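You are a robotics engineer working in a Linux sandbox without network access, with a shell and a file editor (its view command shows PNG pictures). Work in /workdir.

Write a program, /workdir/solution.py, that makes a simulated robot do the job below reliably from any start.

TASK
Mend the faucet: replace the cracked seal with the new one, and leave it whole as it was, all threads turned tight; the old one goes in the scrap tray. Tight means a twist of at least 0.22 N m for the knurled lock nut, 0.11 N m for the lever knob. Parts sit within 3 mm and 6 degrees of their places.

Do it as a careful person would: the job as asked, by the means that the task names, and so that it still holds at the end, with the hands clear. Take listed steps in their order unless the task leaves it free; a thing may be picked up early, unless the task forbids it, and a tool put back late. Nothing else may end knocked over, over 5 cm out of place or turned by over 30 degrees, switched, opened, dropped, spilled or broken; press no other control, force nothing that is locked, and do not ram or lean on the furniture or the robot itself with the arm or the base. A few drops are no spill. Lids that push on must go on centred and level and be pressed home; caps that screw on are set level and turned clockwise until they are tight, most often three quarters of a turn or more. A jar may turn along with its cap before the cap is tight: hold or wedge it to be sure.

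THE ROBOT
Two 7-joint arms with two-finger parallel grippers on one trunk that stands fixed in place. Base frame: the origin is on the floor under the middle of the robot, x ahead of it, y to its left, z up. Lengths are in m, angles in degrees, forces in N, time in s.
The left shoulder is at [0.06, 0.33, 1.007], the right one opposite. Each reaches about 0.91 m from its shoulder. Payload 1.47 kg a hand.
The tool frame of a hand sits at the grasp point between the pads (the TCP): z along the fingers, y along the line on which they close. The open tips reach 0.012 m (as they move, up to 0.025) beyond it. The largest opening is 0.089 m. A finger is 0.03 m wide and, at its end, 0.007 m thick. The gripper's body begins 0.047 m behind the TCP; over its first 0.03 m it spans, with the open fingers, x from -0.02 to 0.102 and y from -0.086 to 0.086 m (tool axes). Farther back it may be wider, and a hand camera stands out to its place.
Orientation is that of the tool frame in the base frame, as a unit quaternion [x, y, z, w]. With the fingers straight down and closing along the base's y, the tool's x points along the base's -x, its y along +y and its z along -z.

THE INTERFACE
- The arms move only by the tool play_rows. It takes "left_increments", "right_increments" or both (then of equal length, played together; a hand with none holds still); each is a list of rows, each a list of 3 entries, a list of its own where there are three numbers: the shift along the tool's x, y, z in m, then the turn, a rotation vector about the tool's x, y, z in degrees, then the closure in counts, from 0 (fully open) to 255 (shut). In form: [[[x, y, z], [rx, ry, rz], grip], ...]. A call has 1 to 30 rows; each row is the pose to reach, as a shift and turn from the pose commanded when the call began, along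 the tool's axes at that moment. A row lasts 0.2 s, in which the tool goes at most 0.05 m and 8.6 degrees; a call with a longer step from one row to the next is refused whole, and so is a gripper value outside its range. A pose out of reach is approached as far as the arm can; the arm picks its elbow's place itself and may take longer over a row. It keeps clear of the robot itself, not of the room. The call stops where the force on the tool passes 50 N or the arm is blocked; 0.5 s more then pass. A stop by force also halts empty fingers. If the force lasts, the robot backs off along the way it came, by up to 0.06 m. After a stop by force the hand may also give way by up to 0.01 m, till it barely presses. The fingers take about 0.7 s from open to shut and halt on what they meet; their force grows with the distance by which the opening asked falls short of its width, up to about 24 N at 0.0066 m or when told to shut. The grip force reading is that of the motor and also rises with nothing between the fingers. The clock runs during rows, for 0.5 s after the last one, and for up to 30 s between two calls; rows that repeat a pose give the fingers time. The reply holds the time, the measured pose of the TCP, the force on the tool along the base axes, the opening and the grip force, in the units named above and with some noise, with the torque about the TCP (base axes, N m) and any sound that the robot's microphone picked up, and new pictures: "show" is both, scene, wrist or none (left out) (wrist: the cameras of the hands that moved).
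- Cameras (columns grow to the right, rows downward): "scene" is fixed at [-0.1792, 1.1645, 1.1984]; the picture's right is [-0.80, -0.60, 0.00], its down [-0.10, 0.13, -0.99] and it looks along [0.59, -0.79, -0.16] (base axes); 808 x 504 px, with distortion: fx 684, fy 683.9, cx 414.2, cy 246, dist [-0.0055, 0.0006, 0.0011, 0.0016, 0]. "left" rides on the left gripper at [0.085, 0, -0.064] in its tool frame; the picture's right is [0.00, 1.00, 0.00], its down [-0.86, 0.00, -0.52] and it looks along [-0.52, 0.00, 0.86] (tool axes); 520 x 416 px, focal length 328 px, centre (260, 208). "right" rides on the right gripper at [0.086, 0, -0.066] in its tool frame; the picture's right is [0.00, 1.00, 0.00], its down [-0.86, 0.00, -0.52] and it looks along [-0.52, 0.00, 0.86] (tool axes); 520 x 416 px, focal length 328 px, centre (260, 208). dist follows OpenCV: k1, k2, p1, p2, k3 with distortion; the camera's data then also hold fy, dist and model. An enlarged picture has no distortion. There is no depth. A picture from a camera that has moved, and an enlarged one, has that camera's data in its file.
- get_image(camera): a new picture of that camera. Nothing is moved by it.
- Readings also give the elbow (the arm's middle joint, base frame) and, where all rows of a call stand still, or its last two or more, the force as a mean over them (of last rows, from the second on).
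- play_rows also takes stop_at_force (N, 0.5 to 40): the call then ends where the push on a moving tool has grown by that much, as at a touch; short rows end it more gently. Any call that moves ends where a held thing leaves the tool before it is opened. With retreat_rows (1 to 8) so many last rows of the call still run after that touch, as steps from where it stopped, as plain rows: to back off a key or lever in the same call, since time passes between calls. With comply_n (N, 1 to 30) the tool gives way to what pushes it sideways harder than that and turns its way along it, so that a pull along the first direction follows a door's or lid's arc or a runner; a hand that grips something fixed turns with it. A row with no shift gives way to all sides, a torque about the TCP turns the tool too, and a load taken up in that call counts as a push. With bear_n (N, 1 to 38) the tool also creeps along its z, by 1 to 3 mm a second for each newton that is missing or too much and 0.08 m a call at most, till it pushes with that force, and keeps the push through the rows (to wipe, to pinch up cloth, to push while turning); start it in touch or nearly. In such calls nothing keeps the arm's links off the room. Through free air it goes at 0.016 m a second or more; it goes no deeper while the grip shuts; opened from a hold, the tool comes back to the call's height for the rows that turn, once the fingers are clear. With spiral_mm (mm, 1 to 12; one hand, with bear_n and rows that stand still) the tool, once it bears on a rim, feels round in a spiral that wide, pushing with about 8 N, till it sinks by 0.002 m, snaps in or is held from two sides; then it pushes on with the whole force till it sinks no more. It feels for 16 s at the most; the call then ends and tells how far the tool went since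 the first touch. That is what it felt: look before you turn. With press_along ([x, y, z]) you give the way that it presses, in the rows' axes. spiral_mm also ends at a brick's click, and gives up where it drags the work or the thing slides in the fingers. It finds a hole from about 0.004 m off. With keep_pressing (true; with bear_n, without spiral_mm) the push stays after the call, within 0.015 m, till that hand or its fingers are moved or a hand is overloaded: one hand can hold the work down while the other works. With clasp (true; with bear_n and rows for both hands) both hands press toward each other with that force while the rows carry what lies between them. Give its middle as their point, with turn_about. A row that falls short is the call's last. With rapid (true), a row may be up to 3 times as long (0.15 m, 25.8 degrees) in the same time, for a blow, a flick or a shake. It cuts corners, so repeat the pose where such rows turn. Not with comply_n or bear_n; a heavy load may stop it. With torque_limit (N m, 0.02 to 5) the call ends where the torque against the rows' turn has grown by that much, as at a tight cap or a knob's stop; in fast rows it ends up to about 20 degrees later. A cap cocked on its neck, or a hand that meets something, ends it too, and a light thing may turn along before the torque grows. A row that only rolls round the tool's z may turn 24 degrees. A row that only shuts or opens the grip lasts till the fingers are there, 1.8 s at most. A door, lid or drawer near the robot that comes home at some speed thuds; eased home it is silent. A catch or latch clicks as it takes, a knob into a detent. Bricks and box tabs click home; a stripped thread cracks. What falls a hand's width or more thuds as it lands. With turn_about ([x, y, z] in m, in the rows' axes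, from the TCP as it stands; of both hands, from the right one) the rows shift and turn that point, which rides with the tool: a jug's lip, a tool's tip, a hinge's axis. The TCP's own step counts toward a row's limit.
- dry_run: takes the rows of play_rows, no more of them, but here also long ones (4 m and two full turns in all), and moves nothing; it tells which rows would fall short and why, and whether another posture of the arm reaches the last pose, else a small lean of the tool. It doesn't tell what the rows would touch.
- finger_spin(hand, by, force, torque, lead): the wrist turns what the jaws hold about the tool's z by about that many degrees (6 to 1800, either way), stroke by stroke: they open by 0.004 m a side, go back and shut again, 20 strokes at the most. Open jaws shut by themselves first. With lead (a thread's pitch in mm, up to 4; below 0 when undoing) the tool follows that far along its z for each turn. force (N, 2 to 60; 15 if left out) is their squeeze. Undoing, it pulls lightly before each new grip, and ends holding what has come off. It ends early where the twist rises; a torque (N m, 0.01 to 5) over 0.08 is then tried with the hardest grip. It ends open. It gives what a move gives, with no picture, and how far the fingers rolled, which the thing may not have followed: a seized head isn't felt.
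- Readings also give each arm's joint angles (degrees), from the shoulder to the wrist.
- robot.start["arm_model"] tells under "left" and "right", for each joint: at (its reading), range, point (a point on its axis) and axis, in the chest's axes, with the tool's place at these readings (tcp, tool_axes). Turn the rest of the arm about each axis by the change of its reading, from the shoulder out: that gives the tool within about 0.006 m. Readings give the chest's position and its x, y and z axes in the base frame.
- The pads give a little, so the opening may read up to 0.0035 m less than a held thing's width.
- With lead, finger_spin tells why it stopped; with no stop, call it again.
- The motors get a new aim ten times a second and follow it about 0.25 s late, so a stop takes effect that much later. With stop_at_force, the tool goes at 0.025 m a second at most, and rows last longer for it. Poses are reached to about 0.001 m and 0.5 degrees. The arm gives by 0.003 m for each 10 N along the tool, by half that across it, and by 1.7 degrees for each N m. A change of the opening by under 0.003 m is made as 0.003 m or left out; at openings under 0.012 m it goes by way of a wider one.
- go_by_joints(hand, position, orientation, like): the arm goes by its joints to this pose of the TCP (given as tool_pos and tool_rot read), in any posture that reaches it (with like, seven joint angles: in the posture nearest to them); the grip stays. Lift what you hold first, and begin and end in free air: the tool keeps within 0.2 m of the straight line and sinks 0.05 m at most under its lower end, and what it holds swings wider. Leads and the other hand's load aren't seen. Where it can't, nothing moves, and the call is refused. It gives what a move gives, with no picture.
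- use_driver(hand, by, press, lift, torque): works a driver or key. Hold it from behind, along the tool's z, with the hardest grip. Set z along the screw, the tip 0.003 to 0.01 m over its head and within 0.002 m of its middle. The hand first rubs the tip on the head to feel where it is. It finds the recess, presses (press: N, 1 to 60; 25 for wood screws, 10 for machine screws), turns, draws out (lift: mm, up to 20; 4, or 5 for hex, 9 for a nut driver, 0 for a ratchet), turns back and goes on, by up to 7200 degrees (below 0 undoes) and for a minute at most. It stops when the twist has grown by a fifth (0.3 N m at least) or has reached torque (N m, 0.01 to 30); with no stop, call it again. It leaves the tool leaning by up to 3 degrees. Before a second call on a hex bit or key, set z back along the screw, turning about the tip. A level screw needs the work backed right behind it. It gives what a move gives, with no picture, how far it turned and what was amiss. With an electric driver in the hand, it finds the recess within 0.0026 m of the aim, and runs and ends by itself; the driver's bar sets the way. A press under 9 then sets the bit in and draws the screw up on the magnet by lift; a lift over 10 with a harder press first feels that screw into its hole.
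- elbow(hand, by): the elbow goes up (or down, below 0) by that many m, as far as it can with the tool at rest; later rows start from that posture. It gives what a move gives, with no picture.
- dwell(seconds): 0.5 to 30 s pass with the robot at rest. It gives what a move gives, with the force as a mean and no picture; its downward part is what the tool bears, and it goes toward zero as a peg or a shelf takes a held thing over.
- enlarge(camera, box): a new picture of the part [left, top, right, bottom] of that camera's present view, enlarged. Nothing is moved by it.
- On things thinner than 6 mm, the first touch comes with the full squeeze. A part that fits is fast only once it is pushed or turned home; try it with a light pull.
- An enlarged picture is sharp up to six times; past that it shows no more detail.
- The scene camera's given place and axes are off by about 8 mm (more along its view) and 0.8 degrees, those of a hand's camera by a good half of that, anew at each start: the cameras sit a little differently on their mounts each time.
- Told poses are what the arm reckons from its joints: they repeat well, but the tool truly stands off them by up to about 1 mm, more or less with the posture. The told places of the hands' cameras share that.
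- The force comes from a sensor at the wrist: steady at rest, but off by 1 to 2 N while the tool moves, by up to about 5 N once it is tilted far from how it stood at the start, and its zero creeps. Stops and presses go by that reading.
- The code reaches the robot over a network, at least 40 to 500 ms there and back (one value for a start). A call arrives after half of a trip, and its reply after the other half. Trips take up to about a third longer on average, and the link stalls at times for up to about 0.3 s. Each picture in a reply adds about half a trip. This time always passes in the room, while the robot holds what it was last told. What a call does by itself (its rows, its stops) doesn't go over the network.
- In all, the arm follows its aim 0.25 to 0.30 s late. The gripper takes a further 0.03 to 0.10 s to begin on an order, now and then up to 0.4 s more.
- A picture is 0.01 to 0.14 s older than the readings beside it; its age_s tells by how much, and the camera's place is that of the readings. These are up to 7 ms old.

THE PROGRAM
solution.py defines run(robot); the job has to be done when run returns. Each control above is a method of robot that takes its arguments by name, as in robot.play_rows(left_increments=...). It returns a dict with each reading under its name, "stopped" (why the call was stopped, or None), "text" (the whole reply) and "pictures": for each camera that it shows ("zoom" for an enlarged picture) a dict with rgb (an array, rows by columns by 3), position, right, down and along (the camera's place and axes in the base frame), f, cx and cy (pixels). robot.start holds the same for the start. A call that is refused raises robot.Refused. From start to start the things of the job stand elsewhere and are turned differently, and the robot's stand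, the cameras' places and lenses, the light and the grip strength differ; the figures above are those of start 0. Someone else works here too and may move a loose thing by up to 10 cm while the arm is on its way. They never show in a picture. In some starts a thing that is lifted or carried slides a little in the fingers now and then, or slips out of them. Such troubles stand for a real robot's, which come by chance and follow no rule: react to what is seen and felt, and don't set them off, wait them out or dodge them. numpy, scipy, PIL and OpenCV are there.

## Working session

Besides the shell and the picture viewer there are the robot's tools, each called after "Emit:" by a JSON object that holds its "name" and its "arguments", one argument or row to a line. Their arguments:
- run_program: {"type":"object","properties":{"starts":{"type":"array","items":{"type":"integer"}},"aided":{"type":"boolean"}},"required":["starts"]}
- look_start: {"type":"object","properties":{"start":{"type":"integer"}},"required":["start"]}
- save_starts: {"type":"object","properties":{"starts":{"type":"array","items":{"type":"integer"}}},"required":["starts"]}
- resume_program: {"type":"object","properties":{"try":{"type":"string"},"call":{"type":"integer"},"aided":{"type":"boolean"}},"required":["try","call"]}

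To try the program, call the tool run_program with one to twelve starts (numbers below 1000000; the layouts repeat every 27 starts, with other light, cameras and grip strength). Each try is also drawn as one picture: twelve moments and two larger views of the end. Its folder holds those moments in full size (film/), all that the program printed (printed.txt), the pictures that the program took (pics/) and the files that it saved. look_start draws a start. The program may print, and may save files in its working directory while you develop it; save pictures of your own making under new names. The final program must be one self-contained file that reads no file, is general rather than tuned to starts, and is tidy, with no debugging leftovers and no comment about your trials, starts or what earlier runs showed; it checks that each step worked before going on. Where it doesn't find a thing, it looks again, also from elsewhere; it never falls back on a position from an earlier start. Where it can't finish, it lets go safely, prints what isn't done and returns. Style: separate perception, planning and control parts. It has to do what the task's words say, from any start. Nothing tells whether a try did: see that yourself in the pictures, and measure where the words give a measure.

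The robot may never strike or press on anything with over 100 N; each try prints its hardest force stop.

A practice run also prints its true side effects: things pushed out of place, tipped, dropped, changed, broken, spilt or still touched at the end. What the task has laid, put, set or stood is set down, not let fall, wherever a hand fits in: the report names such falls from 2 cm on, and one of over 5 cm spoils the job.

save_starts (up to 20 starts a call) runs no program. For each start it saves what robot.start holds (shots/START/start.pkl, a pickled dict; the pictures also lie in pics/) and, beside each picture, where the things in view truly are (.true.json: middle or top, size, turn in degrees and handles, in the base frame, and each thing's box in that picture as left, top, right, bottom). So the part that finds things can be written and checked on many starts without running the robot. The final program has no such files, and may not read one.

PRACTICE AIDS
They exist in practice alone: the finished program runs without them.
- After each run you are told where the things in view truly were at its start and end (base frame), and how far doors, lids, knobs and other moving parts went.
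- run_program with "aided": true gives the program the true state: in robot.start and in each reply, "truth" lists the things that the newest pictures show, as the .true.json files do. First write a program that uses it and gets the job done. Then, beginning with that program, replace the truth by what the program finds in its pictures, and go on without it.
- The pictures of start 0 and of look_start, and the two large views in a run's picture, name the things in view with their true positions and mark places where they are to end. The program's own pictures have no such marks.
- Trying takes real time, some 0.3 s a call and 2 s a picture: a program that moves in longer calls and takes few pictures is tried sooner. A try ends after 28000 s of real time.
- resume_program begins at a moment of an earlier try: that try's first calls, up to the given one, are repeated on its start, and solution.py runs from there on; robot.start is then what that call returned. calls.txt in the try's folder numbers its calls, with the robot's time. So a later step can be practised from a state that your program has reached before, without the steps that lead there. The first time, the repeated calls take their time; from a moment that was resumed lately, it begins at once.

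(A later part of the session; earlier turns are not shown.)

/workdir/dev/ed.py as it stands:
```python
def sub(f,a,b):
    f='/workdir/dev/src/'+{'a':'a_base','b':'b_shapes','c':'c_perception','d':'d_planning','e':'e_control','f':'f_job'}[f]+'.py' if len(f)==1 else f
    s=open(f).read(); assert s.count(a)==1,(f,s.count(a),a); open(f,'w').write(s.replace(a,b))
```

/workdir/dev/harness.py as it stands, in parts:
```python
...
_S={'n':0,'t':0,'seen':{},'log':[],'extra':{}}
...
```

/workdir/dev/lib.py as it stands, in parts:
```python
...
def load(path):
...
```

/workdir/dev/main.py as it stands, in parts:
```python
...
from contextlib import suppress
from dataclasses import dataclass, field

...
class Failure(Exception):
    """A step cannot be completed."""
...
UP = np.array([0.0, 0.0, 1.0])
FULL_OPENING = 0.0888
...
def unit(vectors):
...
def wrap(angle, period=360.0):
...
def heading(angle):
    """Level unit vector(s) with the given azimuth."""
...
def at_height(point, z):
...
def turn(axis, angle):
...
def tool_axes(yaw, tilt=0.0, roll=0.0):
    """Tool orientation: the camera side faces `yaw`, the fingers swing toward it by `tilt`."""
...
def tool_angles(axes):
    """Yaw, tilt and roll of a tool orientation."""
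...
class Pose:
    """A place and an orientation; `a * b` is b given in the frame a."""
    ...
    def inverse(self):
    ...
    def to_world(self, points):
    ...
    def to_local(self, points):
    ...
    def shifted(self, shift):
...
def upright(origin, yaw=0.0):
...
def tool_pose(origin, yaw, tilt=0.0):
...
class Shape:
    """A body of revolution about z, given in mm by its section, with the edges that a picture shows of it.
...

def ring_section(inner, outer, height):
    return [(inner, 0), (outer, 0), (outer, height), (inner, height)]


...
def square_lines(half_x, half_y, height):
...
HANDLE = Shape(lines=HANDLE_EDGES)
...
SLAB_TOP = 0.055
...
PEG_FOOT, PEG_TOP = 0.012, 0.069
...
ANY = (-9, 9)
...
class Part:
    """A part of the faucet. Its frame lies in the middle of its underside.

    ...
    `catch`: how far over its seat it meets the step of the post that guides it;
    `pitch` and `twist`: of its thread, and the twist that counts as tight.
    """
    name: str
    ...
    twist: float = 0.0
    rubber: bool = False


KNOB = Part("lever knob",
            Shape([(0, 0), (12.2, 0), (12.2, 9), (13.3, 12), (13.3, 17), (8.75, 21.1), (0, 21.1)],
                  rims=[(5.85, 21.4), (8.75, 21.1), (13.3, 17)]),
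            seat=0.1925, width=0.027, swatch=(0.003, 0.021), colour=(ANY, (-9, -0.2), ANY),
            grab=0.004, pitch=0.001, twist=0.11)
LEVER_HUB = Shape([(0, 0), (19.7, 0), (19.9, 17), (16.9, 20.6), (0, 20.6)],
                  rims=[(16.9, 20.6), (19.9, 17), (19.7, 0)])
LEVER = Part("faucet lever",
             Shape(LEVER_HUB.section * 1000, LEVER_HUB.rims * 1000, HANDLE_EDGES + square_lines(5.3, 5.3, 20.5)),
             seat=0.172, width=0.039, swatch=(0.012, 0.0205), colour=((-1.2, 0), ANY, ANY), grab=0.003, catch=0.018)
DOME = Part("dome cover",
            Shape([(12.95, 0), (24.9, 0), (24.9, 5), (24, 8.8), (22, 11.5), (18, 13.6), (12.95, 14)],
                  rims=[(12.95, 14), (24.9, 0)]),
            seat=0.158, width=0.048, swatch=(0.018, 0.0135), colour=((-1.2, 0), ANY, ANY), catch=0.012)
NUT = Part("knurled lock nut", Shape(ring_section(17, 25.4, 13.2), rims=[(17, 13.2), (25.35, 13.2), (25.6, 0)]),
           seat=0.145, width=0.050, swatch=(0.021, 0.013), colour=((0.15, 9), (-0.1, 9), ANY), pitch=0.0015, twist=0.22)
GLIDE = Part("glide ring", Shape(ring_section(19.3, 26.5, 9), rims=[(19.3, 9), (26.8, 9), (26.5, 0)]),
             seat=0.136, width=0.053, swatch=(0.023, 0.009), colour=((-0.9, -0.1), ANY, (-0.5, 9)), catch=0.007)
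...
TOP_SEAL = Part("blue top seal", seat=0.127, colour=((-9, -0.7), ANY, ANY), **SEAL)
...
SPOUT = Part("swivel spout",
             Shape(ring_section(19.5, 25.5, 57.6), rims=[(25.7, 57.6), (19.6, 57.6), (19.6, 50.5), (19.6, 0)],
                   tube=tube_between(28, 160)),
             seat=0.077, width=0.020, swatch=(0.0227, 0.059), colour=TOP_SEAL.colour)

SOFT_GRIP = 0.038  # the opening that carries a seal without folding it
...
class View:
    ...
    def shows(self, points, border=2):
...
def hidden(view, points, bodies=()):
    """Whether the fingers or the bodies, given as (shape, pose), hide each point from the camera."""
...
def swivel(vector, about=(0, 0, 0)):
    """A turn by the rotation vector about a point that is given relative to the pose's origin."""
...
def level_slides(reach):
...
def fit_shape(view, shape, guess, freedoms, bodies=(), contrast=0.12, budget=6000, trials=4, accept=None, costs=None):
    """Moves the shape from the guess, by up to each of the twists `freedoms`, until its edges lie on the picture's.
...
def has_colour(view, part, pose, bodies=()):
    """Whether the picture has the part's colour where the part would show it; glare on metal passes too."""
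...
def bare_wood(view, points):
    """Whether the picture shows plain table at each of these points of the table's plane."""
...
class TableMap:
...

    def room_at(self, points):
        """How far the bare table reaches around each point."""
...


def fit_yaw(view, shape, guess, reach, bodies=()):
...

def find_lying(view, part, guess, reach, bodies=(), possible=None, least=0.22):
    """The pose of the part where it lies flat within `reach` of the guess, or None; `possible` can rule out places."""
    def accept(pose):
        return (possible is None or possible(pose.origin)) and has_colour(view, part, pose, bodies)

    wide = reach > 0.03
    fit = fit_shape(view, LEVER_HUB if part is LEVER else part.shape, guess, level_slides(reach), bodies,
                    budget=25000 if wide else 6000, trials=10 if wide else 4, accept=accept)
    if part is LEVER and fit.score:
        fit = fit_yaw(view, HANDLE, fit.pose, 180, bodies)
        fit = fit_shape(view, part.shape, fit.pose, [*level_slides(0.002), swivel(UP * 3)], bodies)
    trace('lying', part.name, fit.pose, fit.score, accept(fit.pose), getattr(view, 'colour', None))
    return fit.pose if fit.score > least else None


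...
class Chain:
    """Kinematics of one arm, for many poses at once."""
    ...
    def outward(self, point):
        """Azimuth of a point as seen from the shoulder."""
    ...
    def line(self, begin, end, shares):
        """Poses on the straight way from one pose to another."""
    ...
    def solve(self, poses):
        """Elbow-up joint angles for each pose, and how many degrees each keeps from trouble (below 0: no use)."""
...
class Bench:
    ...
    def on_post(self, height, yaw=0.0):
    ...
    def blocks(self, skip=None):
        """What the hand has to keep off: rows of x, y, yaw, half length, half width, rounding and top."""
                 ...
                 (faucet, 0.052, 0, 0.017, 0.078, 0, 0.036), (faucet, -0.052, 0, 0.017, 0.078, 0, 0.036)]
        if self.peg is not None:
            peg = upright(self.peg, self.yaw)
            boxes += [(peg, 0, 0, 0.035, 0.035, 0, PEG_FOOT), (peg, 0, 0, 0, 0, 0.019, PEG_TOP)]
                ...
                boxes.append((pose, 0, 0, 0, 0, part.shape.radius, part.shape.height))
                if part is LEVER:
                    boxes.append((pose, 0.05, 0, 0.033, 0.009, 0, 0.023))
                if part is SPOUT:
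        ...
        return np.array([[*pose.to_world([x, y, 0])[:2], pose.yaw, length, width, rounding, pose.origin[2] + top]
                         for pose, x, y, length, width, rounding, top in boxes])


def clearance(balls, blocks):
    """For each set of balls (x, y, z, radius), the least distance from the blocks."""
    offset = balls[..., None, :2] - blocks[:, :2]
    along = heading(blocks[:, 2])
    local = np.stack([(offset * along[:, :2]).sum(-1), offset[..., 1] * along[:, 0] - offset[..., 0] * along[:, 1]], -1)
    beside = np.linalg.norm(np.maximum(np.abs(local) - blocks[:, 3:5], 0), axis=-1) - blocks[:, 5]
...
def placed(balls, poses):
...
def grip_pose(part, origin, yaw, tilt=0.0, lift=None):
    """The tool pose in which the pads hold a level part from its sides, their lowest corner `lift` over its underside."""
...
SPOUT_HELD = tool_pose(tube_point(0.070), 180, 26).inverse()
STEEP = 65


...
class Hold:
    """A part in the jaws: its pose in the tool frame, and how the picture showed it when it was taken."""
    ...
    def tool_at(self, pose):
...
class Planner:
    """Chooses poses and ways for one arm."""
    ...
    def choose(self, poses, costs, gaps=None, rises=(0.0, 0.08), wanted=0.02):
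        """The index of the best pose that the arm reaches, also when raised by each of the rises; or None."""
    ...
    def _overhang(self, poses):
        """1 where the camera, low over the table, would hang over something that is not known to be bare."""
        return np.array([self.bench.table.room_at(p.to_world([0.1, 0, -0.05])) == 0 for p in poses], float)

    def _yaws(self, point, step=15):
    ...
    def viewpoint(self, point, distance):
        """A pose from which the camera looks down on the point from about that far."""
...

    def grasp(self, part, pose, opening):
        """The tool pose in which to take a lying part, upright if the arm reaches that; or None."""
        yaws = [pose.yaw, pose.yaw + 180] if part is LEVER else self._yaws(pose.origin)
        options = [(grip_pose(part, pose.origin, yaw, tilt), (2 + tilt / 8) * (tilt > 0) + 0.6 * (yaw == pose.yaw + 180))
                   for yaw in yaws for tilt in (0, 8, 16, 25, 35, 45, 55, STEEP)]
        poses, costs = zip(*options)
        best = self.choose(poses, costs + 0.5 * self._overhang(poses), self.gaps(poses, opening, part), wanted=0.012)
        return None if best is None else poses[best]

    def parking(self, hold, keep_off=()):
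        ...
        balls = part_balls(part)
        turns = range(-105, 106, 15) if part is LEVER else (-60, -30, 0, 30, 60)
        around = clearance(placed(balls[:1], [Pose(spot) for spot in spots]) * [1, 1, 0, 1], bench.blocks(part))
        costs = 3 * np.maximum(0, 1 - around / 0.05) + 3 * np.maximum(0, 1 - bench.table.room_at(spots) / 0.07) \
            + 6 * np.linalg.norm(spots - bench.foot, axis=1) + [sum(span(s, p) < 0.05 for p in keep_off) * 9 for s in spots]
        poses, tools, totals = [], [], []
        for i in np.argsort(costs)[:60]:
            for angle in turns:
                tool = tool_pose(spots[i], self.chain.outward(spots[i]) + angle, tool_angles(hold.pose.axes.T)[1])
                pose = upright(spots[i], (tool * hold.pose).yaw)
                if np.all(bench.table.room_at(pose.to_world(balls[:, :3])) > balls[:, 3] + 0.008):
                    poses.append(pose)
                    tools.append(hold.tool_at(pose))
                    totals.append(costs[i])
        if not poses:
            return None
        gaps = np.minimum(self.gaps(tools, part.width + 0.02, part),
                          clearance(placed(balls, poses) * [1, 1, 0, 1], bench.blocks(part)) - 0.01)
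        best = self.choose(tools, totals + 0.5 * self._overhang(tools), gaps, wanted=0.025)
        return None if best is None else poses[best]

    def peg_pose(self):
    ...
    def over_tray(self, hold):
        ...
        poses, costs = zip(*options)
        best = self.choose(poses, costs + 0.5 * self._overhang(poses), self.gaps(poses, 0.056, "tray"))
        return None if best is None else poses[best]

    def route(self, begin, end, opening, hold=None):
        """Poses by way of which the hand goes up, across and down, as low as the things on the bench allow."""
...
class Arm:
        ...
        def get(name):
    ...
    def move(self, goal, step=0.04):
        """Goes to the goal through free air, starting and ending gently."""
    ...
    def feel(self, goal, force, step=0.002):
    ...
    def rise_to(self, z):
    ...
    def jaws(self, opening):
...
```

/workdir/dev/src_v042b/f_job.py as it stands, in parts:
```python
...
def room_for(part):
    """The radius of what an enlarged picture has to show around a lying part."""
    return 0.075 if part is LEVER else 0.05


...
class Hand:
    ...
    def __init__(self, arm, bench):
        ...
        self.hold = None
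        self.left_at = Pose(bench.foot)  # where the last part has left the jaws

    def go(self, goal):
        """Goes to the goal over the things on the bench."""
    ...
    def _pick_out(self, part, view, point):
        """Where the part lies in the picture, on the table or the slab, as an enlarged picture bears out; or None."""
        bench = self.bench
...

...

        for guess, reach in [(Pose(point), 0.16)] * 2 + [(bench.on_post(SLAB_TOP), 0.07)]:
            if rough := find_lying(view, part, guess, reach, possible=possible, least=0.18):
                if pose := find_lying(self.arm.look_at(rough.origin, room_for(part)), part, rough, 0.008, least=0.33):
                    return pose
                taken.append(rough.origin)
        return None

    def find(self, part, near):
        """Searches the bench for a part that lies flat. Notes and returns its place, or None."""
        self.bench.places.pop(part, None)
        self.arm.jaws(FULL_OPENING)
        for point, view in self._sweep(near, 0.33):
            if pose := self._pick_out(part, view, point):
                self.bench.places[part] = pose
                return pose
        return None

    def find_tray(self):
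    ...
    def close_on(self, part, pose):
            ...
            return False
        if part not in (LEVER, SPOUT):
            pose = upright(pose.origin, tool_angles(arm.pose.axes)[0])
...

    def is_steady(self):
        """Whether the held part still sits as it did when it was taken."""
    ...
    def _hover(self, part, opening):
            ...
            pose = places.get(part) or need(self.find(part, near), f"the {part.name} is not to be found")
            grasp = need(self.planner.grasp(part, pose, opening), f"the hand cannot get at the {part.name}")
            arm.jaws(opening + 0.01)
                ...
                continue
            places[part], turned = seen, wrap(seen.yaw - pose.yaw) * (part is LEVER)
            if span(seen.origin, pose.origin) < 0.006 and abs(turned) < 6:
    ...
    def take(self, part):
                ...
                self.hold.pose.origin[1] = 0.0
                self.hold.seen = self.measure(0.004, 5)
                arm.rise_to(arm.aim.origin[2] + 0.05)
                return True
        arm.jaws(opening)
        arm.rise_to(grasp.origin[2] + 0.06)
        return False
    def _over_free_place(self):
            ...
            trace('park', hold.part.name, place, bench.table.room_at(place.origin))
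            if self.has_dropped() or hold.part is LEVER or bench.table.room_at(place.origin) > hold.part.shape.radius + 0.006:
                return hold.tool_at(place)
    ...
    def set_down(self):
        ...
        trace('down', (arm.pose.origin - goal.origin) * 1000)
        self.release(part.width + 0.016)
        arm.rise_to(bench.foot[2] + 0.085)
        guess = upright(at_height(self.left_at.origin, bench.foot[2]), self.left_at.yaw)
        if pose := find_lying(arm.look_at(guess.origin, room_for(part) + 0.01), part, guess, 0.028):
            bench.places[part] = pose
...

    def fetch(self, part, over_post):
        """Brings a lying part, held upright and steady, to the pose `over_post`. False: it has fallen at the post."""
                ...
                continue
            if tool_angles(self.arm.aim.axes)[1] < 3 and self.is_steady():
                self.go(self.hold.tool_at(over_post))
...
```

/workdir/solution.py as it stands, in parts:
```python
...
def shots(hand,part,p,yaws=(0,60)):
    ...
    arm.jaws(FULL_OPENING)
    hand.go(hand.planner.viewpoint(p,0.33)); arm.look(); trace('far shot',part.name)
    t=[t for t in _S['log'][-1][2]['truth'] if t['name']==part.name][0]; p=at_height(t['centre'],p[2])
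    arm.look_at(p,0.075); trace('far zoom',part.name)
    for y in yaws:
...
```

View /workdir/runs/043_start27/film.png

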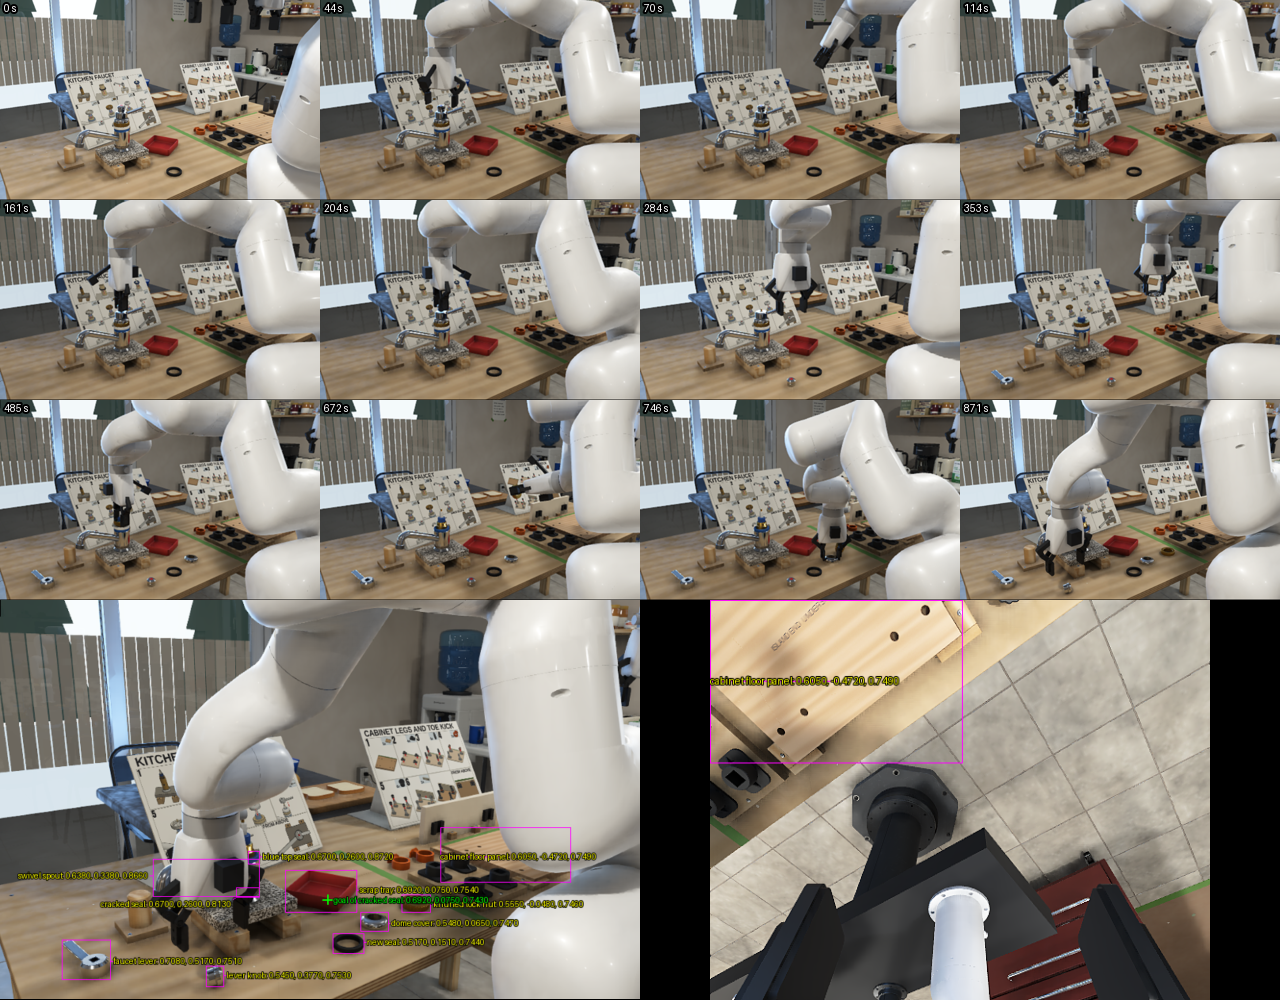

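```bash
cd /workdir/dev
cat > e1.py <<'EOF'
from ed import sub
sub('a','from dataclasses import dataclass, field','from dataclasses import dataclass, field, replace')
sub('b','''def ring_section(inner, outer, height):''','''class Turned:
    """A shape in another attitude. Its frame lies on the table, under the middle of its round body."""

    def __init__(self, shape, axes):
        levels = shape.edges(np.ones(3))[0] @ axes[2]
        self.shape, self.radius, self.height = shape, shape.radius, np.ptp(levels)
        self.frame = Pose(at_height(-axes[:, 2] * shape.height / 2, -levels.min()), axes)

    def contains(self, points):
        return self.shape.contains(self.frame.to_local(points))

    def edges(self, eye):
        points, directions = self.shape.edges(self.frame.to_local(eye))
        return self.frame.to_world(points), directions @ self.frame.axes.T


def ring_section(inner, outer, height):''')
sub('b','''    `pitch` and `twist`: of its thread, and the twist that counts as tight.
    """''','''    `pitch` and `twist`: of its thread, and the twist that counts as tight; `handle`: which way along x it has one;
    `sides`: the hand's yaws from which it can be gripped, the plain one first (none: it is round);
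    of a fallen part, `hook`: how far over the peg it is swept to turn it over, and `tipping`: the hand's tilt and
    roll when it is set down again.
    """''')
sub('b','''    rubber: bool = False

''','''    rubber: bool = False
    handle: int = 0
    sides: tuple = ()
    hook: float = 0.0
    tipping: tuple = (62, 0)

''')
sub('b','''KNOB = Part("lever knob",''','''CHROME = ((-1.2, 0), ANY, ANY)
KNOB = Part("lever knob",''')
sub('b','''swatch=(0.012, 0.0205), colour=((-1.2, 0), ANY, ANY), grab=0.003, catch=0.018)''','''swatch=(0.012, 0.0205), colour=CHROME, grab=0.003, catch=0.018,
             handle=1, sides=(0, 180, 30, -30, 150, -150))''')
sub('b','''swatch=(0.018, 0.0135), colour=((-1.2, 0), ANY, ANY), catch=0.012)''','''swatch=(0.018, 0.0135), colour=CHROME, catch=0.012)''')
sub('b','''width=0.020, swatch=(0.0227, 0.059), colour=TOP_SEAL.colour)
''','''width=0.020, swatch=(0.0227, 0.059), colour=TOP_SEAL.colour, sides=(180,))


def fallen(part, axes, underside=Shape(), **changes):
    """The part as it lies in another attitude, with the further edges of its underside."""
    rims, lines = (np.vstack(pair) * 1000 for pair in ((part.shape.rims, underside.rims), (part.shape.lines, underside.lines)))
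    shape = Turned(Shape(part.shape.section * 1000, rims, lines), axes)
    return replace(part, name="fallen " + part.name, shape=shape, swatch=(part.swatch[0], shape.height - 0.002),
                   colour=CHROME, **changes)


OVER = turn("y", 180)
KNOB_UNDERSIDE = Shape(rims=[(12.2, 0)])
LEVER_UNDERSIDE = Shape(lines=square_lines(5.3, 5.3, 0))
FALLEN = {KNOB: [fallen(KNOB, OVER, KNOB_UNDERSIDE), fallen(KNOB, turn("y", 90), KNOB_UNDERSIDE, grab=0.006, sides=(0, 180))],
          DOME: [fallen(DOME, OVER, Shape(rims=[(12.95, 0)]), hook=0.014)],
          LEVER: [fallen(LEVER, OVER, LEVER_UNDERSIDE, handle=-1, hook=0.035),
                  *[fallen(LEVER, turn("y", 8.3) @ turn("x", 90 * side), LEVER_UNDERSIDE, width=0.0205, grab=0.018,
                           sides=(0, 180), tipping=(0, -40 * side)) for side in (-1, 1)]]}
''')
sub('c','''    def room_at(self, points):''','''    def changes(self, view, explained):
        """The middles of the thickest spots where the table was bare and is not in this picture, unless `explained`."""
        odd = (self.room > self.CELL) & view.shows(self.points, 3) & ~bare_wood(view, self.points)
        odd[odd] = ~(hidden(view, self.points[odd]) | explained(self.points[odd]))
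        depth = ndimage.distance_transform_edt(ndimage.binary_fill_holes(ndimage.binary_closing(odd))) * self.CELL
        spots, count = ndimage.label(depth > 0.007)
        peaks = ndimage.maximum_position(ndimage.gaussian_filter(depth, 1), spots, range(1, count + 1)) if count else []
        return [self.points[peak] for peak in sorted(peaks, key=lambda peak: -depth[peak])[:4]]

    def room_at(self, points):''')
sub('c','''def find_lying(view, part, guess, reach, bodies=(), possible=None, least=0.22):
    """The pose of the part where it lies flat within `reach` of the guess, or None; `possible` can rule out places."""
    def accept(pose):
        return (possible is None or possible(pose.origin)) and has_colour(view, part, pose, bodies)

    wide = reach > 0.03
    fit = fit_shape(view, LEVER_HUB if part is LEVER else part.shape, guess, level_slides(reach), bodies,
                    budget=25000 if wide else 6000, trials=10 if wide else 4, accept=accept)
    if part is LEVER and fit.score:
        fit = fit_yaw(view, HANDLE, fit.pose, 180, bodies)
        fit = fit_shape(view, part.shape, fit.pose, [*level_slides(0.002), swivel(UP * 3)], bodies)
    trace('lying', part.name, fit.pose, fit.score, accept(fit.pose), getattr(view, 'colour', None))
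    return fit.pose if fit.score > least else None
''','''def fit_lying(view, part, guess, reach, possible=None):
    """Fits the part where it lies within `reach` of the guess; `possible` can rule out places."""
    def accept(pose):
        return (possible is None or possible(pose.origin)) and has_colour(view, part, pose)

    if part.sides and part is not LEVER:
        return max((fit_shape(view, part.shape, upright(guess.origin, yaw), [*level_slides(reach), swivel(UP * 18)],
                              trials=2, accept=accept) for yaw in range(0, 360, 30)), key=lambda fit: fit.score)
    wide = reach > 0.03
    fit = fit_shape(view, LEVER_HUB if part is LEVER else part.shape, guess, level_slides(reach),
                    budget=25000 if wide else 6000, trials=10 if wide else 4, accept=accept)
    if part is LEVER and fit.score:
        fit = fit_yaw(view, HANDLE, fit.pose, 180)
        fit = fit_shape(view, part.shape, fit.pose, [*level_slides(0.002), swivel(UP * 3)])
    return fit


def find_lying(view, part, guess, reach, possible=None, least=0.22):
    """The pose in which the part lies within `reach` of the guess, or None."""
    fit = fit_lying(view, part, guess, reach, possible)
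    trace('lying', part.name, fit.pose, fit.score, getattr(view, 'colour', None))
    return fit.pose if fit.score > least else None
''')
sub('d','''                if part is LEVER:
                    boxes.append((pose, 0.05, 0, 0.033, 0.009, 0, 0.023))''','''                if part.handle:
                    boxes.append((pose, 0.05 * part.handle, 0, 0.033, 0.009, 0, 0.023))''')
sub('d','''        if self.peg is not None:
            peg''','''        if self.peg is not None and skip != "peg":
            peg''')
sub('d','''for pose, x, y, length, width, rounding, top in boxes])

''','''for pose, x, y, length, width, rounding, top in boxes])

    def covers(self, points, eye):
        """Whether something known stands on each point, or between it and the eye."""
        rays = points[:, None] + unit(eye - points)[:, None] * np.arange(0, 0.24, 0.008)[:, None]
        return clearance(np.pad(rays, ((0, 0), (0, 0), (0, 1))), self.blocks()) < 0.003

''')
sub('d','''    if part is LEVER:
        balls += [(x, 0, 0.012, 0.014) for x in (0.035, 0.055, 0.073)]''','''    if part.handle:
        balls += [(x * part.handle, 0, 0.012, 0.014) for x in (0.035, 0.055, 0.073)]''')
sub('d','''        """1 where the camera, low over the table, would hang over something that is not known to be bare."""
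        return np.array([self.bench.table.room_at(p.to_world([0.1, 0, -0.05])) == 0 for p in poses], float)''',
'''        """A cost for each pose in which the camera or the hand's back hangs low over what is not known to be bare."""
        points = np.array([p.to_world([[0.1, 0, -0.05], [-0.055, 0, -0.1], [-0.05, 0, -0.18]]) for p in poses])
        low = np.interp(points[..., 2] - self.bench.foot[2], (0.03, 0.06, 0.1, 0.11), (3, 0.5, 0.5, 0))
        return (low * (self.bench.table.room_at(points) == 0)).sum(1)''')
sub('d','''    def grasp(self, part, pose, opening):
        """The tool pose in which to take a lying part, upright if the arm reaches that; or None."""
        yaws = [pose.yaw, pose.yaw + 180] if part is LEVER else self._yaws(pose.origin)
        options = [(grip_pose(part, pose.origin, yaw, tilt), (2 + tilt / 8) * (tilt > 0) + 0.6 * (yaw == pose.yaw + 180))
                   for yaw in yaws for tilt in (0, 8, 16, 25, 35, 45, 55, STEEP)]
        poses, costs = zip(*options)
        best = self.choose(poses, costs + 0.5 * self._overhang(poses), self.gaps(poses, opening, part), wanted=0.012)
        return None if best is None else poses[best]
''','''    def grasp(self, part, pose, opening, blocked=()):
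        """The tool pose in which to take a lying part: plain and upright if it can be, unlike the blocked ones; or None."""
        yaws = pose.yaw + np.array(part.sides) if part.sides else self._yaws(pose.origin)
        options = [(grip_pose(part, pose.origin, yaw, tilt), (2 + tilt / 8) * (tilt > 0) + 3 * bool(part.sides and i))
                   for i, yaw in enumerate(yaws) for tilt in (0, 8, 16, 25, 35, 45, 55, STEEP)]
        poses, costs = zip(*options)
        likeness = [sum(max(0, np.trace(p.axes.T @ other.axes) - 2) for other in blocked) for p in poses]
        best = self.choose(poses, costs + self._overhang(poses) + 10 * np.array(likeness), self.gaps(poses, opening, part),
                           wanted=0.012)
        return None if best is None else poses[best]
''')
sub('d','''        turns = range(-105, 106, 15) if part is LEVER else (-60, -30, 0, 30, 60)
''','')
sub('d','''        poses, tools, totals = [], [], []
        for i in np.argsort(costs)[:60]:
            for angle in turns:
                tool = tool_pose(spots[i], self.chain.outward(spots[i]) + angle, tool_angles(hold.pose.axes.T)[1])
                pose = upright(spots[i], (tool * hold.pose).yaw)
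                if np.all(bench.table.room_at(pose.to_world(balls[:, :3])) > balls[:, 3] + 0.008):
                    poses.append(pose)
                    tools.append(hold.tool_at(pose))
                    totals.append(costs[i])
        if not poses:
            return None
        gaps = np.minimum(self.gaps(tools, part.width + 0.02, part),
                          clearance(placed(balls, poses) * [1, 1, 0, 1], bench.blocks(part)) - 0.01)
        best = self.choose(tools, totals + 0.5 * self._overhang(tools), gaps, wanted=0.025)
        return None if best is None else poses[best]
''','''        options = [(pose, costs[i]) for i in np.argsort(costs)[:100] for angle in range(-105, 106, 15)
                   for pose in [upright(spots[i], self.chain.outward(spots[i]) + angle)]
                   if np.all(bench.table.room_at(pose.to_world(balls[:, :3])) > balls[:, 3] + 0.008)]
        if not options:
            return None
        poses, costs = zip(*options)
        tools, later = [hold.tool_at(pose) for pose in poses], [grip_pose(part, pose.origin, pose.yaw) for pose in poses]
        gaps = np.min([self.gaps(tools, hold.width + 0.02, part), self.gaps(later, part.width + 0.02, part),
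                       clearance(placed(balls, poses) * [1, 1, 0, 1], bench.blocks(part)) - 0.01], axis=0)
        best = self.choose(tools, costs + self._overhang(tools), gaps, wanted=0.025)
        return None if best is None else poses[best]

    def peg_sweep(self, hold):
        """Where the tilted hand begins and ends a sweep that draws the held part's low side over the peg; or None."""
        part, top = hold.part, self.bench.peg + UP * (PEG_TOP + hold.part.hook)
        pivot, length = hold.pose.to_world([0, 0, part.shape.height / 2]), 0.085 if part.handle else part.shape.radius
        sweeps = [[Pose(top + ahead * heading(yaw) - tool_axes(yaw, SWEEP_TILT) @ pivot, tool_axes(yaw, SWEEP_TILT))
                   for ahead in (0.032 + 0.6 * length, 0.006 - length)] for yaw in self._yaws(top, 10)]
        gaps = np.minimum(*[self.gaps(poses, hold.width, "peg") for poses in zip(*sweeps)])
        ends = self.chain.solve([end for _, end in sweeps])[1]
        best = self.choose([begin for begin, _ in sweeps], np.where(ends > 0, 0, np.inf), gaps)
        return None if best is None else sweeps[best]
''')
sub('d','STEEP = 65\n','STEEP, SWEEP_TILT = 65, 55\n')
sub('d','costs + 0.5 * self._overhang(poses), self.gaps(poses, 0.056, "tray"))','costs + self._overhang(poses), self.gaps(poses, 0.056, "tray"))')
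sub('f','return 0.075 if part is LEVER else 0.05','return 0.075 if part.handle else 0.05')
sub('f','''        """Where the part lies in the picture, on the table or the slab, as an enlarged picture bears out; or None."""''',
'''        """Looks for the part in the picture, upright or fallen. Notes its place and returns it as it lies, or None."""''')
sub('f','''        for guess, reach in [(Pose(point), 0.16)] * 2 + [(bench.on_post(SLAB_TOP), 0.07)]:
            if rough := find_lying(view, part, guess, reach, possible=possible, least=0.18):
                if pose := find_lying(self.arm.look_at(rough.origin, room_for(part)), part, rough, 0.008, least=0.33):
                    return pose
                taken.append(rough.origin)
        return None

    def find(self, part, near):
        """Searches the bench for a part that lies flat. Notes and returns its place, or None."""
        self.bench.places.pop(part, None)
        self.arm.jaws(FULL_OPENING)
        for point, view in self._sweep(near, 0.33):
            if pose := self._pick_out(part, view, point):
                self.bench.places[part] = pose
                return pose
        return None
''','''        def candidates():
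            for guess, reach in [(Pose(point), 0.16)] * 2 + [(bench.on_post(SLAB_TOP), 0.07)]:
                if rough := find_lying(view, part, guess, reach, possible, least=0.18):
                    yield rough
            yield from map(Pose, bench.table.changes(view, lambda points: bench.covers(points, view.pose.origin)))

        for rough in candidates():
            near = self.arm.look_at(rough.origin, room_for(part) + 0.01)
            fits = {form: fit_lying(near, form, rough, 0.018, possible) for form in (part, *FALLEN.get(part, ()))}
            trace('forms', part.name, rough, [round(fit.score, 2) for fit in fits.values()], max(fits.values(), key=lambda f: f.score).pose)
            form = max(fits, key=lambda one: fits[one].score)
            if fits[form].score > 0.33:
                bench.places[form] = fits[form].pose
                return form
            taken.append(rough.origin)
        return None

    def find(self, part, near):
        """Searches the bench for a part, and rights it if it has fallen over. Notes and returns its place, or None."""
        places = self.bench.places
        for _ in range(8):
            for form in (part, *FALLEN.get(part, ())):
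                places.pop(form, None)
            self.arm.jaws(FULL_OPENING)
            form = next(filter(None, (self._pick_out(part, view, point) for point, view in self._sweep(near, 0.33))), None)
            if form in (part, None):
                return places.get(part)
            near = places[form].origin
            if self.take(form):
                if self.is_plain():
                    self.tip_over()
                self.set_down()
                near = self.left_at.origin
                places.pop(form, None)
        raise Failure(f"the {part.name} cannot be set upright")
''')
sub('f','''        if part not in (LEVER, SPOUT):''','''        if not part.sides:''')
sub('f','''    def is_steady(self):''','''    def is_plain(self):
        """Whether the part is held from straight above, and from its plain side."""
        return np.abs(tool_angles(self.hold.pose.axes.T)).max() < 4

    def is_steady(self):''')
sub('f','''grasp = need(self.planner.grasp(part, pose, opening), f"the hand''','''grasp = need(self.planner.grasp(part, pose, opening, self.blocked), f"the hand''')
sub('f','wrap(seen.yaw - pose.yaw) * (part is LEVER)','wrap(seen.yaw - pose.yaw) * bool(part.sides)')
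sub('f','''        self.left_at = Pose(bench.foot)  # where the last part has left the jaws
''','''        self.left_at = Pose(bench.foot)  # where the last part has left the jaws
        self.blocked = []  # the grasps that have failed since the last good one
''')
sub('f','''                self.hold.seen = self.measure(0.004, 5)
                arm.rise_to(arm.aim.origin[2] + 0.05)
                return True
        arm.jaws(opening)
''','''                self.hold.seen, self.blocked = self.measure(0.004, 5), []
                arm.rise_to(arm.aim.origin[2] + 0.05)
                return True
        self.blocked.append(grasp)
        arm.jaws(opening)
''')
sub('f','self.has_dropped() or hold.part is LEVER or','self.has_dropped() or hold.part.handle or')
sub('f','''        self.release(part.width + 0.016)
        arm.rise_to(bench.foot[2] + 0.085)
''','''        self.release(part.width + 0.016)
        arm.move(arm.aim.shifted(-0.04 * arm.aim.axes[:, 2]), step=0.015)
        arm.rise_to(bench.foot[2] + 0.085)
''')
sub('f','''    def fetch(self, part, over_post):''','''    def tip_over(self):
        """Turns the held, fallen part toward upright, so that it settles on its next face when it is set down."""
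        arm, hold, part = self.arm, self.hold, self.hold.part
        if part.hook:
            begin, end = need(self.planner.peg_sweep(hold), f"there is no room to turn the {part.name} over")
            self.go(begin.shifted(UP * 0.06))
            arm.feel(begin, 5, 0.004)
            arm.feel(end, 30, 0.003)
            trace('swept', (arm.pose.origin - end.origin) * 1000, arm.width, arm.stop_reason[:30], arm.joints)
            arm.rise_to(arm.aim.origin[2] + 0.06)
            hold.part = replace(part, handle=-part.handle)
        axes, middle = tool_axes(0, *part.tipping), hold.pose.to_world([0, 0, part.shape.height / 2])
        hold.pose = Pose(middle - axes[2] * (part.shape.radius + 0.004), axes.T)

    def fetch(self, part, over_post):''')
sub('f','if tool_angles(self.arm.aim.axes)[1] < 3 and self.is_steady():','if self.is_plain() and self.is_steady():')
EOF
python3 e1.py; python3 build.py >/dev/null; grep -n "find_lying(" src/f_job.py | cut -c1-150
```

```text
126:                if seal := find_lying(view, NEW_SEAL, Pose(view.on_level(view.centre, foot[2])), 0.24):
171:                if rough := find_lying(view, part, guess, reach, possible, least=0.18):
273:            seen = find_lying(arm.look_at(pose.origin + UP * 0.005, room_for(part)), part, pose, 0.018)
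336:        if pose := find_lying(arm.look_at(guess.origin, room_for(part) + 0.01), part, guess, 0.028):
759:            if laid and find_lying(arm.look_at(bench.tray.origin, 0.07), OLD_SEAL, bench.tray.shifted(UP * TRAY_FLOOR), 0.028):
```

```bash
cd /workdir/dev; cat > e1.py <<'EOF'
from ed import sub
sub('f','''            hold.part = replace(part, handle=-part.handle)
''','')
sub('f','''hold.pose = Pose(middle - axes[2] * (part.shape.radius + 0.004), axes.T)''','''hold.pose = Pose(middle - axes[2] * (part.shape.radius + 0.004), axes.T @ turn("z", 180 * (part.handle < 0)))''')
EOF
python3 e1.py; cat > exp.py <<'EOF'

def truth_of(part):
    return [t for t in _S['log'][-1][2]['truth'] if t['name']==part.name][0]
def shots(hand,part,p):
    arm=hand.arm
    arm.jaws(FULL_OPENING)
    for off in ((0.08,-0.05,0),(0,0,0)):
        hand.go(hand.planner.viewpoint(p+off,0.33)); arm.look(); trace('far shot',part.name)
        t=truth_of(part); p=at_height(t['centre'],p[2])
        arm.look_at(p,0.075); trace('far zoom',part.name)
    return p,t
def flip(hand,part,form,pose):
    hand.bench.places.pop(part,None); hand.bench.places[form]=pose
    assert hand.take(form)
    trace('plain',hand.is_plain())
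    _feel=hand.arm.feel
    def feel(goal,force,step=0.002):
        if force<30: return _feel(goal,force,step)
        for g in hand.arm.chain.line(hand.arm.aim,goal,(.25,.45,.6,.75,1)):
            s=_feel(g,force,step); trace('sweep',hand.arm.force,hand.arm.width); hand.arm.look()
        return s
    hand.arm.feel=feel
    hand.tip_over(); hand.arm.feel=_feel; hand.arm.look(); hand.set_down(); hand.bench.places.pop(form,None)
    return shots(hand,part,at_height(hand.left_at.origin,hand.bench.foot[2]))
def run(robot):
    repair, steps = restore(robot); hand, arm, bench = repair.hand, repair.arm, repair.bench
    for part in (DOME,LEVER,KNOB,NUT):
        trace('#########',part.name)
        pose=bench.places[part]
        if part is LEVER: form=replace(part,shape=Turned(part.shape,turn('z',180)),handle=-1,hook=.035,sides=(0,)); pose=upright(pose.origin,pose.yaw+180)
        else: form=replace(part,hook=0 if part is KNOB else .014)
        try:
            if part is LEVER:
                hand.take(part); hand.planner.parking_=hand.planner.parking
                hand.planner.parking=lambda hold,k: upright(pose.origin-[0.03,0.0,0],-75+180)
                hand.set_down(); hand.planner.parking=hand.planner.parking_; pose=bench.places[part]; pose=upright(pose.origin,pose.yaw+180)
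            p,t=flip(hand,part,form,pose)
            if part is NUT:
                bench.places[part]=Pose(p)
                repair.put_back(GLIDE); repair.put_back(NUT); repair.stand_back(); arm.look()
            else: trace('FOUND',hand.find(part,p))
        except Failure as e:
            trace('FAILED',e); hand.let_go(); hand.hold=None
EOF
python3 build.py res_state.py exp.py; cat > t_sweep.py <<'EOF'
from off import *
import glob,types
seen=set()
for d in sorted(glob.glob('/workdir/runs/042_start*')):
    R=Run(d.split('/')[-1]); ks=sorted(R.S['extra'])
    if len(ks)<6: continue
    b=R.bench(ks[5]); st=R.log[0][2]
    chain=Chain(st['arm_model']['left'],Pose(st['chest position'],np.array(st['chest axes']).T)); P=Planner(chain,R.cam,b)
    out=[]
    for form in (FALLEN[DOME][0],FALLEN[LEVER][0]):
        hold=Hold(form,grip_pose(form,np.zeros(3),0).inverse(),form.width)
        s=P.peg_sweep(hold)
        out.append(s and (round(wrap(s[0].yaw-chain.outward(s[0].origin))),P.gaps(s,form.width,'peg').round(3),chain.solve(s)[1].round(0)))
    print(d[-10:],b.foot.round(2),round(b.yaw),out)
EOF
python3 t_sweep.py
```

```text
lines 2272
42_start10 [0.67 0.11 0.74] -91 [(-43, array([0.039, 0.022]), array([20., 23.])), (-41, array([0.049, 0.019]), array([19., 27.]))]
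42_start11 [0.67 0.21 0.74] -90 [(-53, array([0.043, 0.023]), array([30., 33.])), (-51, array([0.051, 0.026]), array([28., 37.]))]
42_start13 [0.64 0.23 0.74] -45 [(-33, array([0.038, 0.051]), array([14., 17.])), (-40, array([0.043, 0.082]), array([19., 22.]))]
42_start27 [0.67 0.26 0.74] -90 [(-53, array([0.035, 0.02 ]), array([30., 33.])), (-60, array([0.054, 0.042]), array([39., 41.]))]
42_start28 [0.67 0.16 0.74] -90 [(-43, array([0.031, 0.018]), array([20., 23.])), (-51, array([0.055, 0.037]), array([28., 37.]))]
42_start29 [0.64 0.16 0.74] -45 [(-33, array([0.036, 0.063]), array([14., 17.])), (-40, array([0.038, 0.107]), array([19., 22.]))]
42_start30 [0.64 0.09 0.74] -45 [(-33, array([0.035, 0.077]), array([14., 17.])), (-40, array([0.035, 0.081]), array([19., 22.]))]
42_start31 [0.67 0.21 0.74] -90 [(-53, array([0.043, 0.024]), array([30., 33.])), (-51, array([0.052, 0.026]), array([28., 37.]))]
42_start32 [0.67 0.11 0.74] -90 [(-43, array([0.04 , 0.022]), array([20., 23.])), (-41, array([0.05 , 0.021]), array([19., 27.]))]
42_start33 [0.67 0.16 0.74] -90 [(-43, array([0.031, 0.018]), array([20., 23.])), (-51, array([0.055, 0.037]), array([28., 37.]))]
42_start39 [0.67 0.11 0.74] -90 [(-43, array([0.039, 0.022]), array([20., 23.])), (-41, array([0.049, 0.02 ]), array([19., 27.]))]
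042_start8 [0.67 0.16 0.74] -90 [(-43, array([0.031, 0.018]), array([20., 23.])), (-51, array([0.055, 0.037]), array([28., 37.]))]
```

Emit:
{"name": "resume_program", "arguments": {
  "try": "042_start27",
  "call": 299,
  "aided": true
}}

```text
start 27: the program ran to its end; ended at 939 s after 155 calls; force stops 0; side effects: none; picture: runs/044_start27/film.png
truly, at the start (base frame, m): new seal middle [0.517, 0.151, 0.744], turned -81.0 degrees; swivel spout middle [0.641, 0.338, 0.868], turned -70.0 degrees; blue top seal middle [0.67, 0.26, 0.871], turned -90.0 degrees; glide ring middle [0.67, 0.26, 0.88], turned -90.0 degrees; dome cover middle [0.67, 0.26, 0.905], turned -90.0 degrees; faucet lever middle [0.67, 0.229, 0.923], turned -90.0 degrees; knurled lock nut middle [0.67, 0.26, 0.891], turned -90.0 degrees; lever knob middle [0.67, 0.26, 0.943], turned -90.0 degrees; cracked seal middle [0.67, 0.26, 0.812], turned -90.0 degrees; scrap tray top [0.692, 0.075, 0.743], turned 30.0 degrees
truly, at the end (base frame, m): 
Traceback (most recent call last):
  File "solution.py", line 2270, in run
    try: _run(_Rec(robot))
         ~~~~^^^^^^^^^^^^^
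  File "solution.py", line 2221, in run
    p,t=flip(hand,part,form,pose)
        ~~~~^^^^^^^^^^^^^^^^^^^^^
  File "solution.py", line 2208, in flip
    return shots(hand,part,at_height(hand.left_at.origin,hand.bench.foot[2]))
  File "solution.py", line 2193, in shots
    t=truth_of(part); p=at_height(t['centre'],p[2])
  File "solution.py", line 2187, in truth_of
    return [t for t in _S['log'][-1][2]['truth'] if t['name']==part.name][0]
           ~~~~~~~~~~~~~~~~~~~~~~~~~~~~~~~~~~~~~~~~~~~~~~~~~~~~~~~~~~~~~~^^^
IndexError: list index out of range

calls 155 pics 29 sim 938.6 real 420 cpu 9
```

```bash
cd /workdir/dev; cut -c1-170 ../runs/044_start27/trace.txt | grep -v " at \[" | tail -n +10 | head -90
```

```text
[1 632s] ######### dome cover
      TRUE scrap tray [0.692 0.075 0.754] yaw 30.0 tilt 0
[10 647s] lying dome cover <[0.5497 0.044  0.7407] yaw -30.4 lean 0.0> 0.4961 [-0.3971 -0.1109 -0.4687]
[14 656s] table touch 0.09429 True
[17 660s] grip dome cover 0.0491 27.6 [-0.2 -0.4  0.2]
      TRUE dome cover [0.551 0.044 0.747] yaw -114.0 tilt 0
[18 660s] held dome cover [0.0014 0.0003 0.0241] change [ 1.405  -0.2971 -0.3613] [-0. -0. -0.] 0.5934 world <[0.5512 0.0438 0.7404] yaw -30.3 lean 0.0>
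[20 664s] plain True
[29 687s] sweep [ 3.1 -3.3  0.9] 0.0491
      TRUE dome cover [0.787 0.385 0.825] yaw -136.0 tilt 58
      TRUE faucet leaflet [0.969 0.131 0.873] yaw -79.0 tilt 0
[31 690s] sweep [ 3.6 -6.5  4.1] 0.0484
      TRUE dome cover [0.78  0.391 0.828] yaw -141.0 tilt 82
[33 692s] sweep [ 0.8 -4.6  4.6] 0.0484
      TRUE dome cover [0.775 0.398 0.827] yaw -140.0 tilt 114
[35 694s] sweep [ 0.9 -3.4  3. ] 0.0484
      TRUE dome cover [0.768 0.405 0.825] yaw -139.0 tilt 141
[37 697s] sweep [ 0.5 -1.9  0. ] 0.0484
      TRUE dome cover [0.758 0.418 0.825] yaw -138.0 tilt 148
[38 697s] swept [-0.0762  0.1169  0.516 ] 0.0484  [ -17.    44.9   -5.4   87.    75.8   55.6 -120.3]
      TRUE dome cover [0.758 0.418 0.885] yaw -138.0 tilt 148
      TRUE dome cover [ 0.549 -0.013  0.846] yaw 176.0 tilt 155
[48 718s] park dome cover <[ 0.5495 -0.0035  0.7407] yaw -94.3 lean 0.0> 0.092
[50 724s] down [  0.2821  -0.5241 -13.0427]
[55 730s] lying dome cover <[ 0.5524 -0.0112  0.7407] yaw -94.2 lean 0.0> 0.4231 [-0.4899 -0.1188 -0.0184]
[56 732s] FAILED there is no free way for the hand
[59 745s] ######### faucet lever
[66 759s] lying faucet lever <[0.677  0.5095 0.7407] yaw 15.4 lean 0.0> 0.5322 [-0.4424 -0.1253 -0.2157]
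[69 768s] table touch 0.1011 True
[73 774s] grip faucet lever 0.0385 27.6 [-0.1 -0.4  0.1]
[74 774s] held faucet lever [0.0005 0.0003 0.0279] change [ 0.3952 -0.2765 -0.3755] [-0.  0. -0.] 0.5859 world <[0.6776 0.5088 0.7404] yaw 15.4 lean 0.0>
[79 784s] park faucet lever <[0.6474 0.5094 0.7407] yaw 105.0 lean 0.0> 0
[81 789s] down [ 0.2099  0.5934 -0.0975]
[85 794s] lying faucet lever <[0.6471 0.5104 0.7407] yaw 104.7 lean 0.0> 0.5341 [-0.588  -0.1346 -0.1017]
[92 810s] lying faucet lever <[0.647  0.51   0.7407] yaw -75.3 lean 0.0> 0.4869 [-0.4141 -0.1223 -0.1993]
[96 822s] table touch -0.09886 True
[99 828s] grip faucet lever 0.0387 27.8 [-0.1 -0.3  2.5]
[100 828s] held faucet lever [0.     0.0003 0.0276] change [ 0.0435 -0.2647 -0.4666] [ 0.   0.3 -0. ] 0.6014 world <[0.6475 0.5101 0.7401] yaw -75.3 lean 0.3>
[101 830s] plain True
[107 847s] sweep [ 1.5 -2.8 -0.9] 0.0385
[109 850s] sweep [ 4.  -5.2 -1. ] 0.0385
[111 853s] sweep [ 2.1 -4.5  1.2] 0.0385
[113 856s] sweep [ 1.8 -4.   1.2] 0.0385
[115 861s] sweep [ 0.1 -1.4 -0.3] 0.0385
[116 861s] swept [-0.1052  1.1867  0.0991] 0.0385  [ -48.2   51.6   29.3   79.4   39.3   57.3 -111.3]
[119 864s] FAILED there is no free way for the hand
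      SOUND ['heard: thud']
[123 880s] ######### lever knob
[130 893s] lying lever knob <[0.5014 0.2539 0.7407] yaw -9.9 lean 0.0> 0.4599 [ 0.7081 -1.077  -0.887 ]
[133 901s] table touch -0.09295 True
[135 904s] grip lever knob 0.0265 27.9 [-0.2 -0.5  0. ]
[136 904s] held lever knob [0.0005 0.0004 0.0291] change [ 0.5842 -0.3605 -0.5609] [-0.   0.3  0. ] 0.5234 world <[0.5019 0.2536 0.74  ] yaw -9.8 lean 0.3>
[138 908s] plain True
[143 917s] park lever knob <[0.5495 0.0605 0.7407] yaw 76.2 lean 0.0> 0.06986
[145 922s] down [-0.1194 -0.3671 -1.1653]
[150 929s] lying lever knob <[0.5495 0.0602 0.7407] yaw 75.8 lean 0.0> 0 [-0.4031 -0.0975  0.2194]
[155 939s] far shot lever knob
Traceback (most recent call last):
  File "solution.py", line 2270, in run
    try: _run(_Rec(robot))
         ~~~~^^^^^^^^^^^^^
  File "solution.py", line 2221, in run
    p,t=flip(hand,part,form,pose)
        ~~~~^^^^^^^^^^^^^^^^^^^^^
  File "solution.py", line 2208, in flip
    return shots(hand,part,at_height(hand.left_at.origin,hand.bench.foot[2]))
  File "solution.py", line 2193, in shots
    t=truth_of(part); p=at_height(t['centre'],p[2])
  File "solution.py", line 2187, in truth_of
    return [t for t in _S['log'][-1][2]['truth'] if t['name']==part.name][0]
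           ~~~~~~~~~~~~~~~~~~~~~~~~~~~~~~~~~~~~~~~~~~~~~~~~~~~~~~~~~~~~~~^^^
IndexError: list index out of range
```

```bash
cd /workdir/dev
cat > t_route.py <<'EOF'
from off import *
R0=Run('042_start27'); R=pickle.load(open('/workdir/runs/044_start27/log.pkl','rb'))['log']
b=R0.bench(299); st=R0.log[0][2]
chain=Chain(st['arm_model']['left'],Pose(st['chest position'],np.array(st['chest axes']).T)); P=Planner(chain,R0.cam,b)
def pose(n):
    r=[l[2] for l in R[:n+1] if 'left_tool_pos' in l[2]][-1]; print(r['left_joint angles']); return Pose(r['left_tool_pos'],Rotation.from_quat(r['left_tool_rot']).as_matrix())
a=pose(56); e=P.viewpoint(np.array([.63,-.06,.74]),.33)
print(a.origin,tool_angles(a.axes),e.origin,tool_angles(e.axes))
cs=[Pose(at_height(p.origin,e.origin[2]),p.axes) for p in (a,e)]
j,m=chain.solve(chain.line(*cs,np.linspace(0,1,7))); print(j.round(0),m.round(0)); print(chain.limits)
EOF
python3 t_route.py
```

```text
[2.3, 33.4, 10.4, 111.4, 73.9, 59.3, -138.5]
[0.5535 0.0453 0.8255] [-94.2123  62.0222   0.073 ] [ 0.5876 -0.0667  0.9662] [10.6175 31.     -0.    ]
[[  10.   17.    0.  112.   71.   68. -123.]
 [  19.    9.    0.  120.   79.   46. -116.]
 [  30.    7.    0.  122.   84.   22. -103.]
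 [  39.   10.    0.  123.   62.    2.  -64.]
 [  33.   12.   -0.  120.  -37.   10.   43.]
 [  39.   16.   -0.  108.  -39.   30.   62.]
 [  44.   25.   -0.   92.  -33.   49.   73.]] [ 37.  26.   2. -18. -10.  10.  29.]
[[-175.  175.]
 [-116.  118.]
 [-175.  175.]
 [  -3.  181.]
 [-175.  175.]
 [ -95.  178.]
 [-175.  175.]]
```

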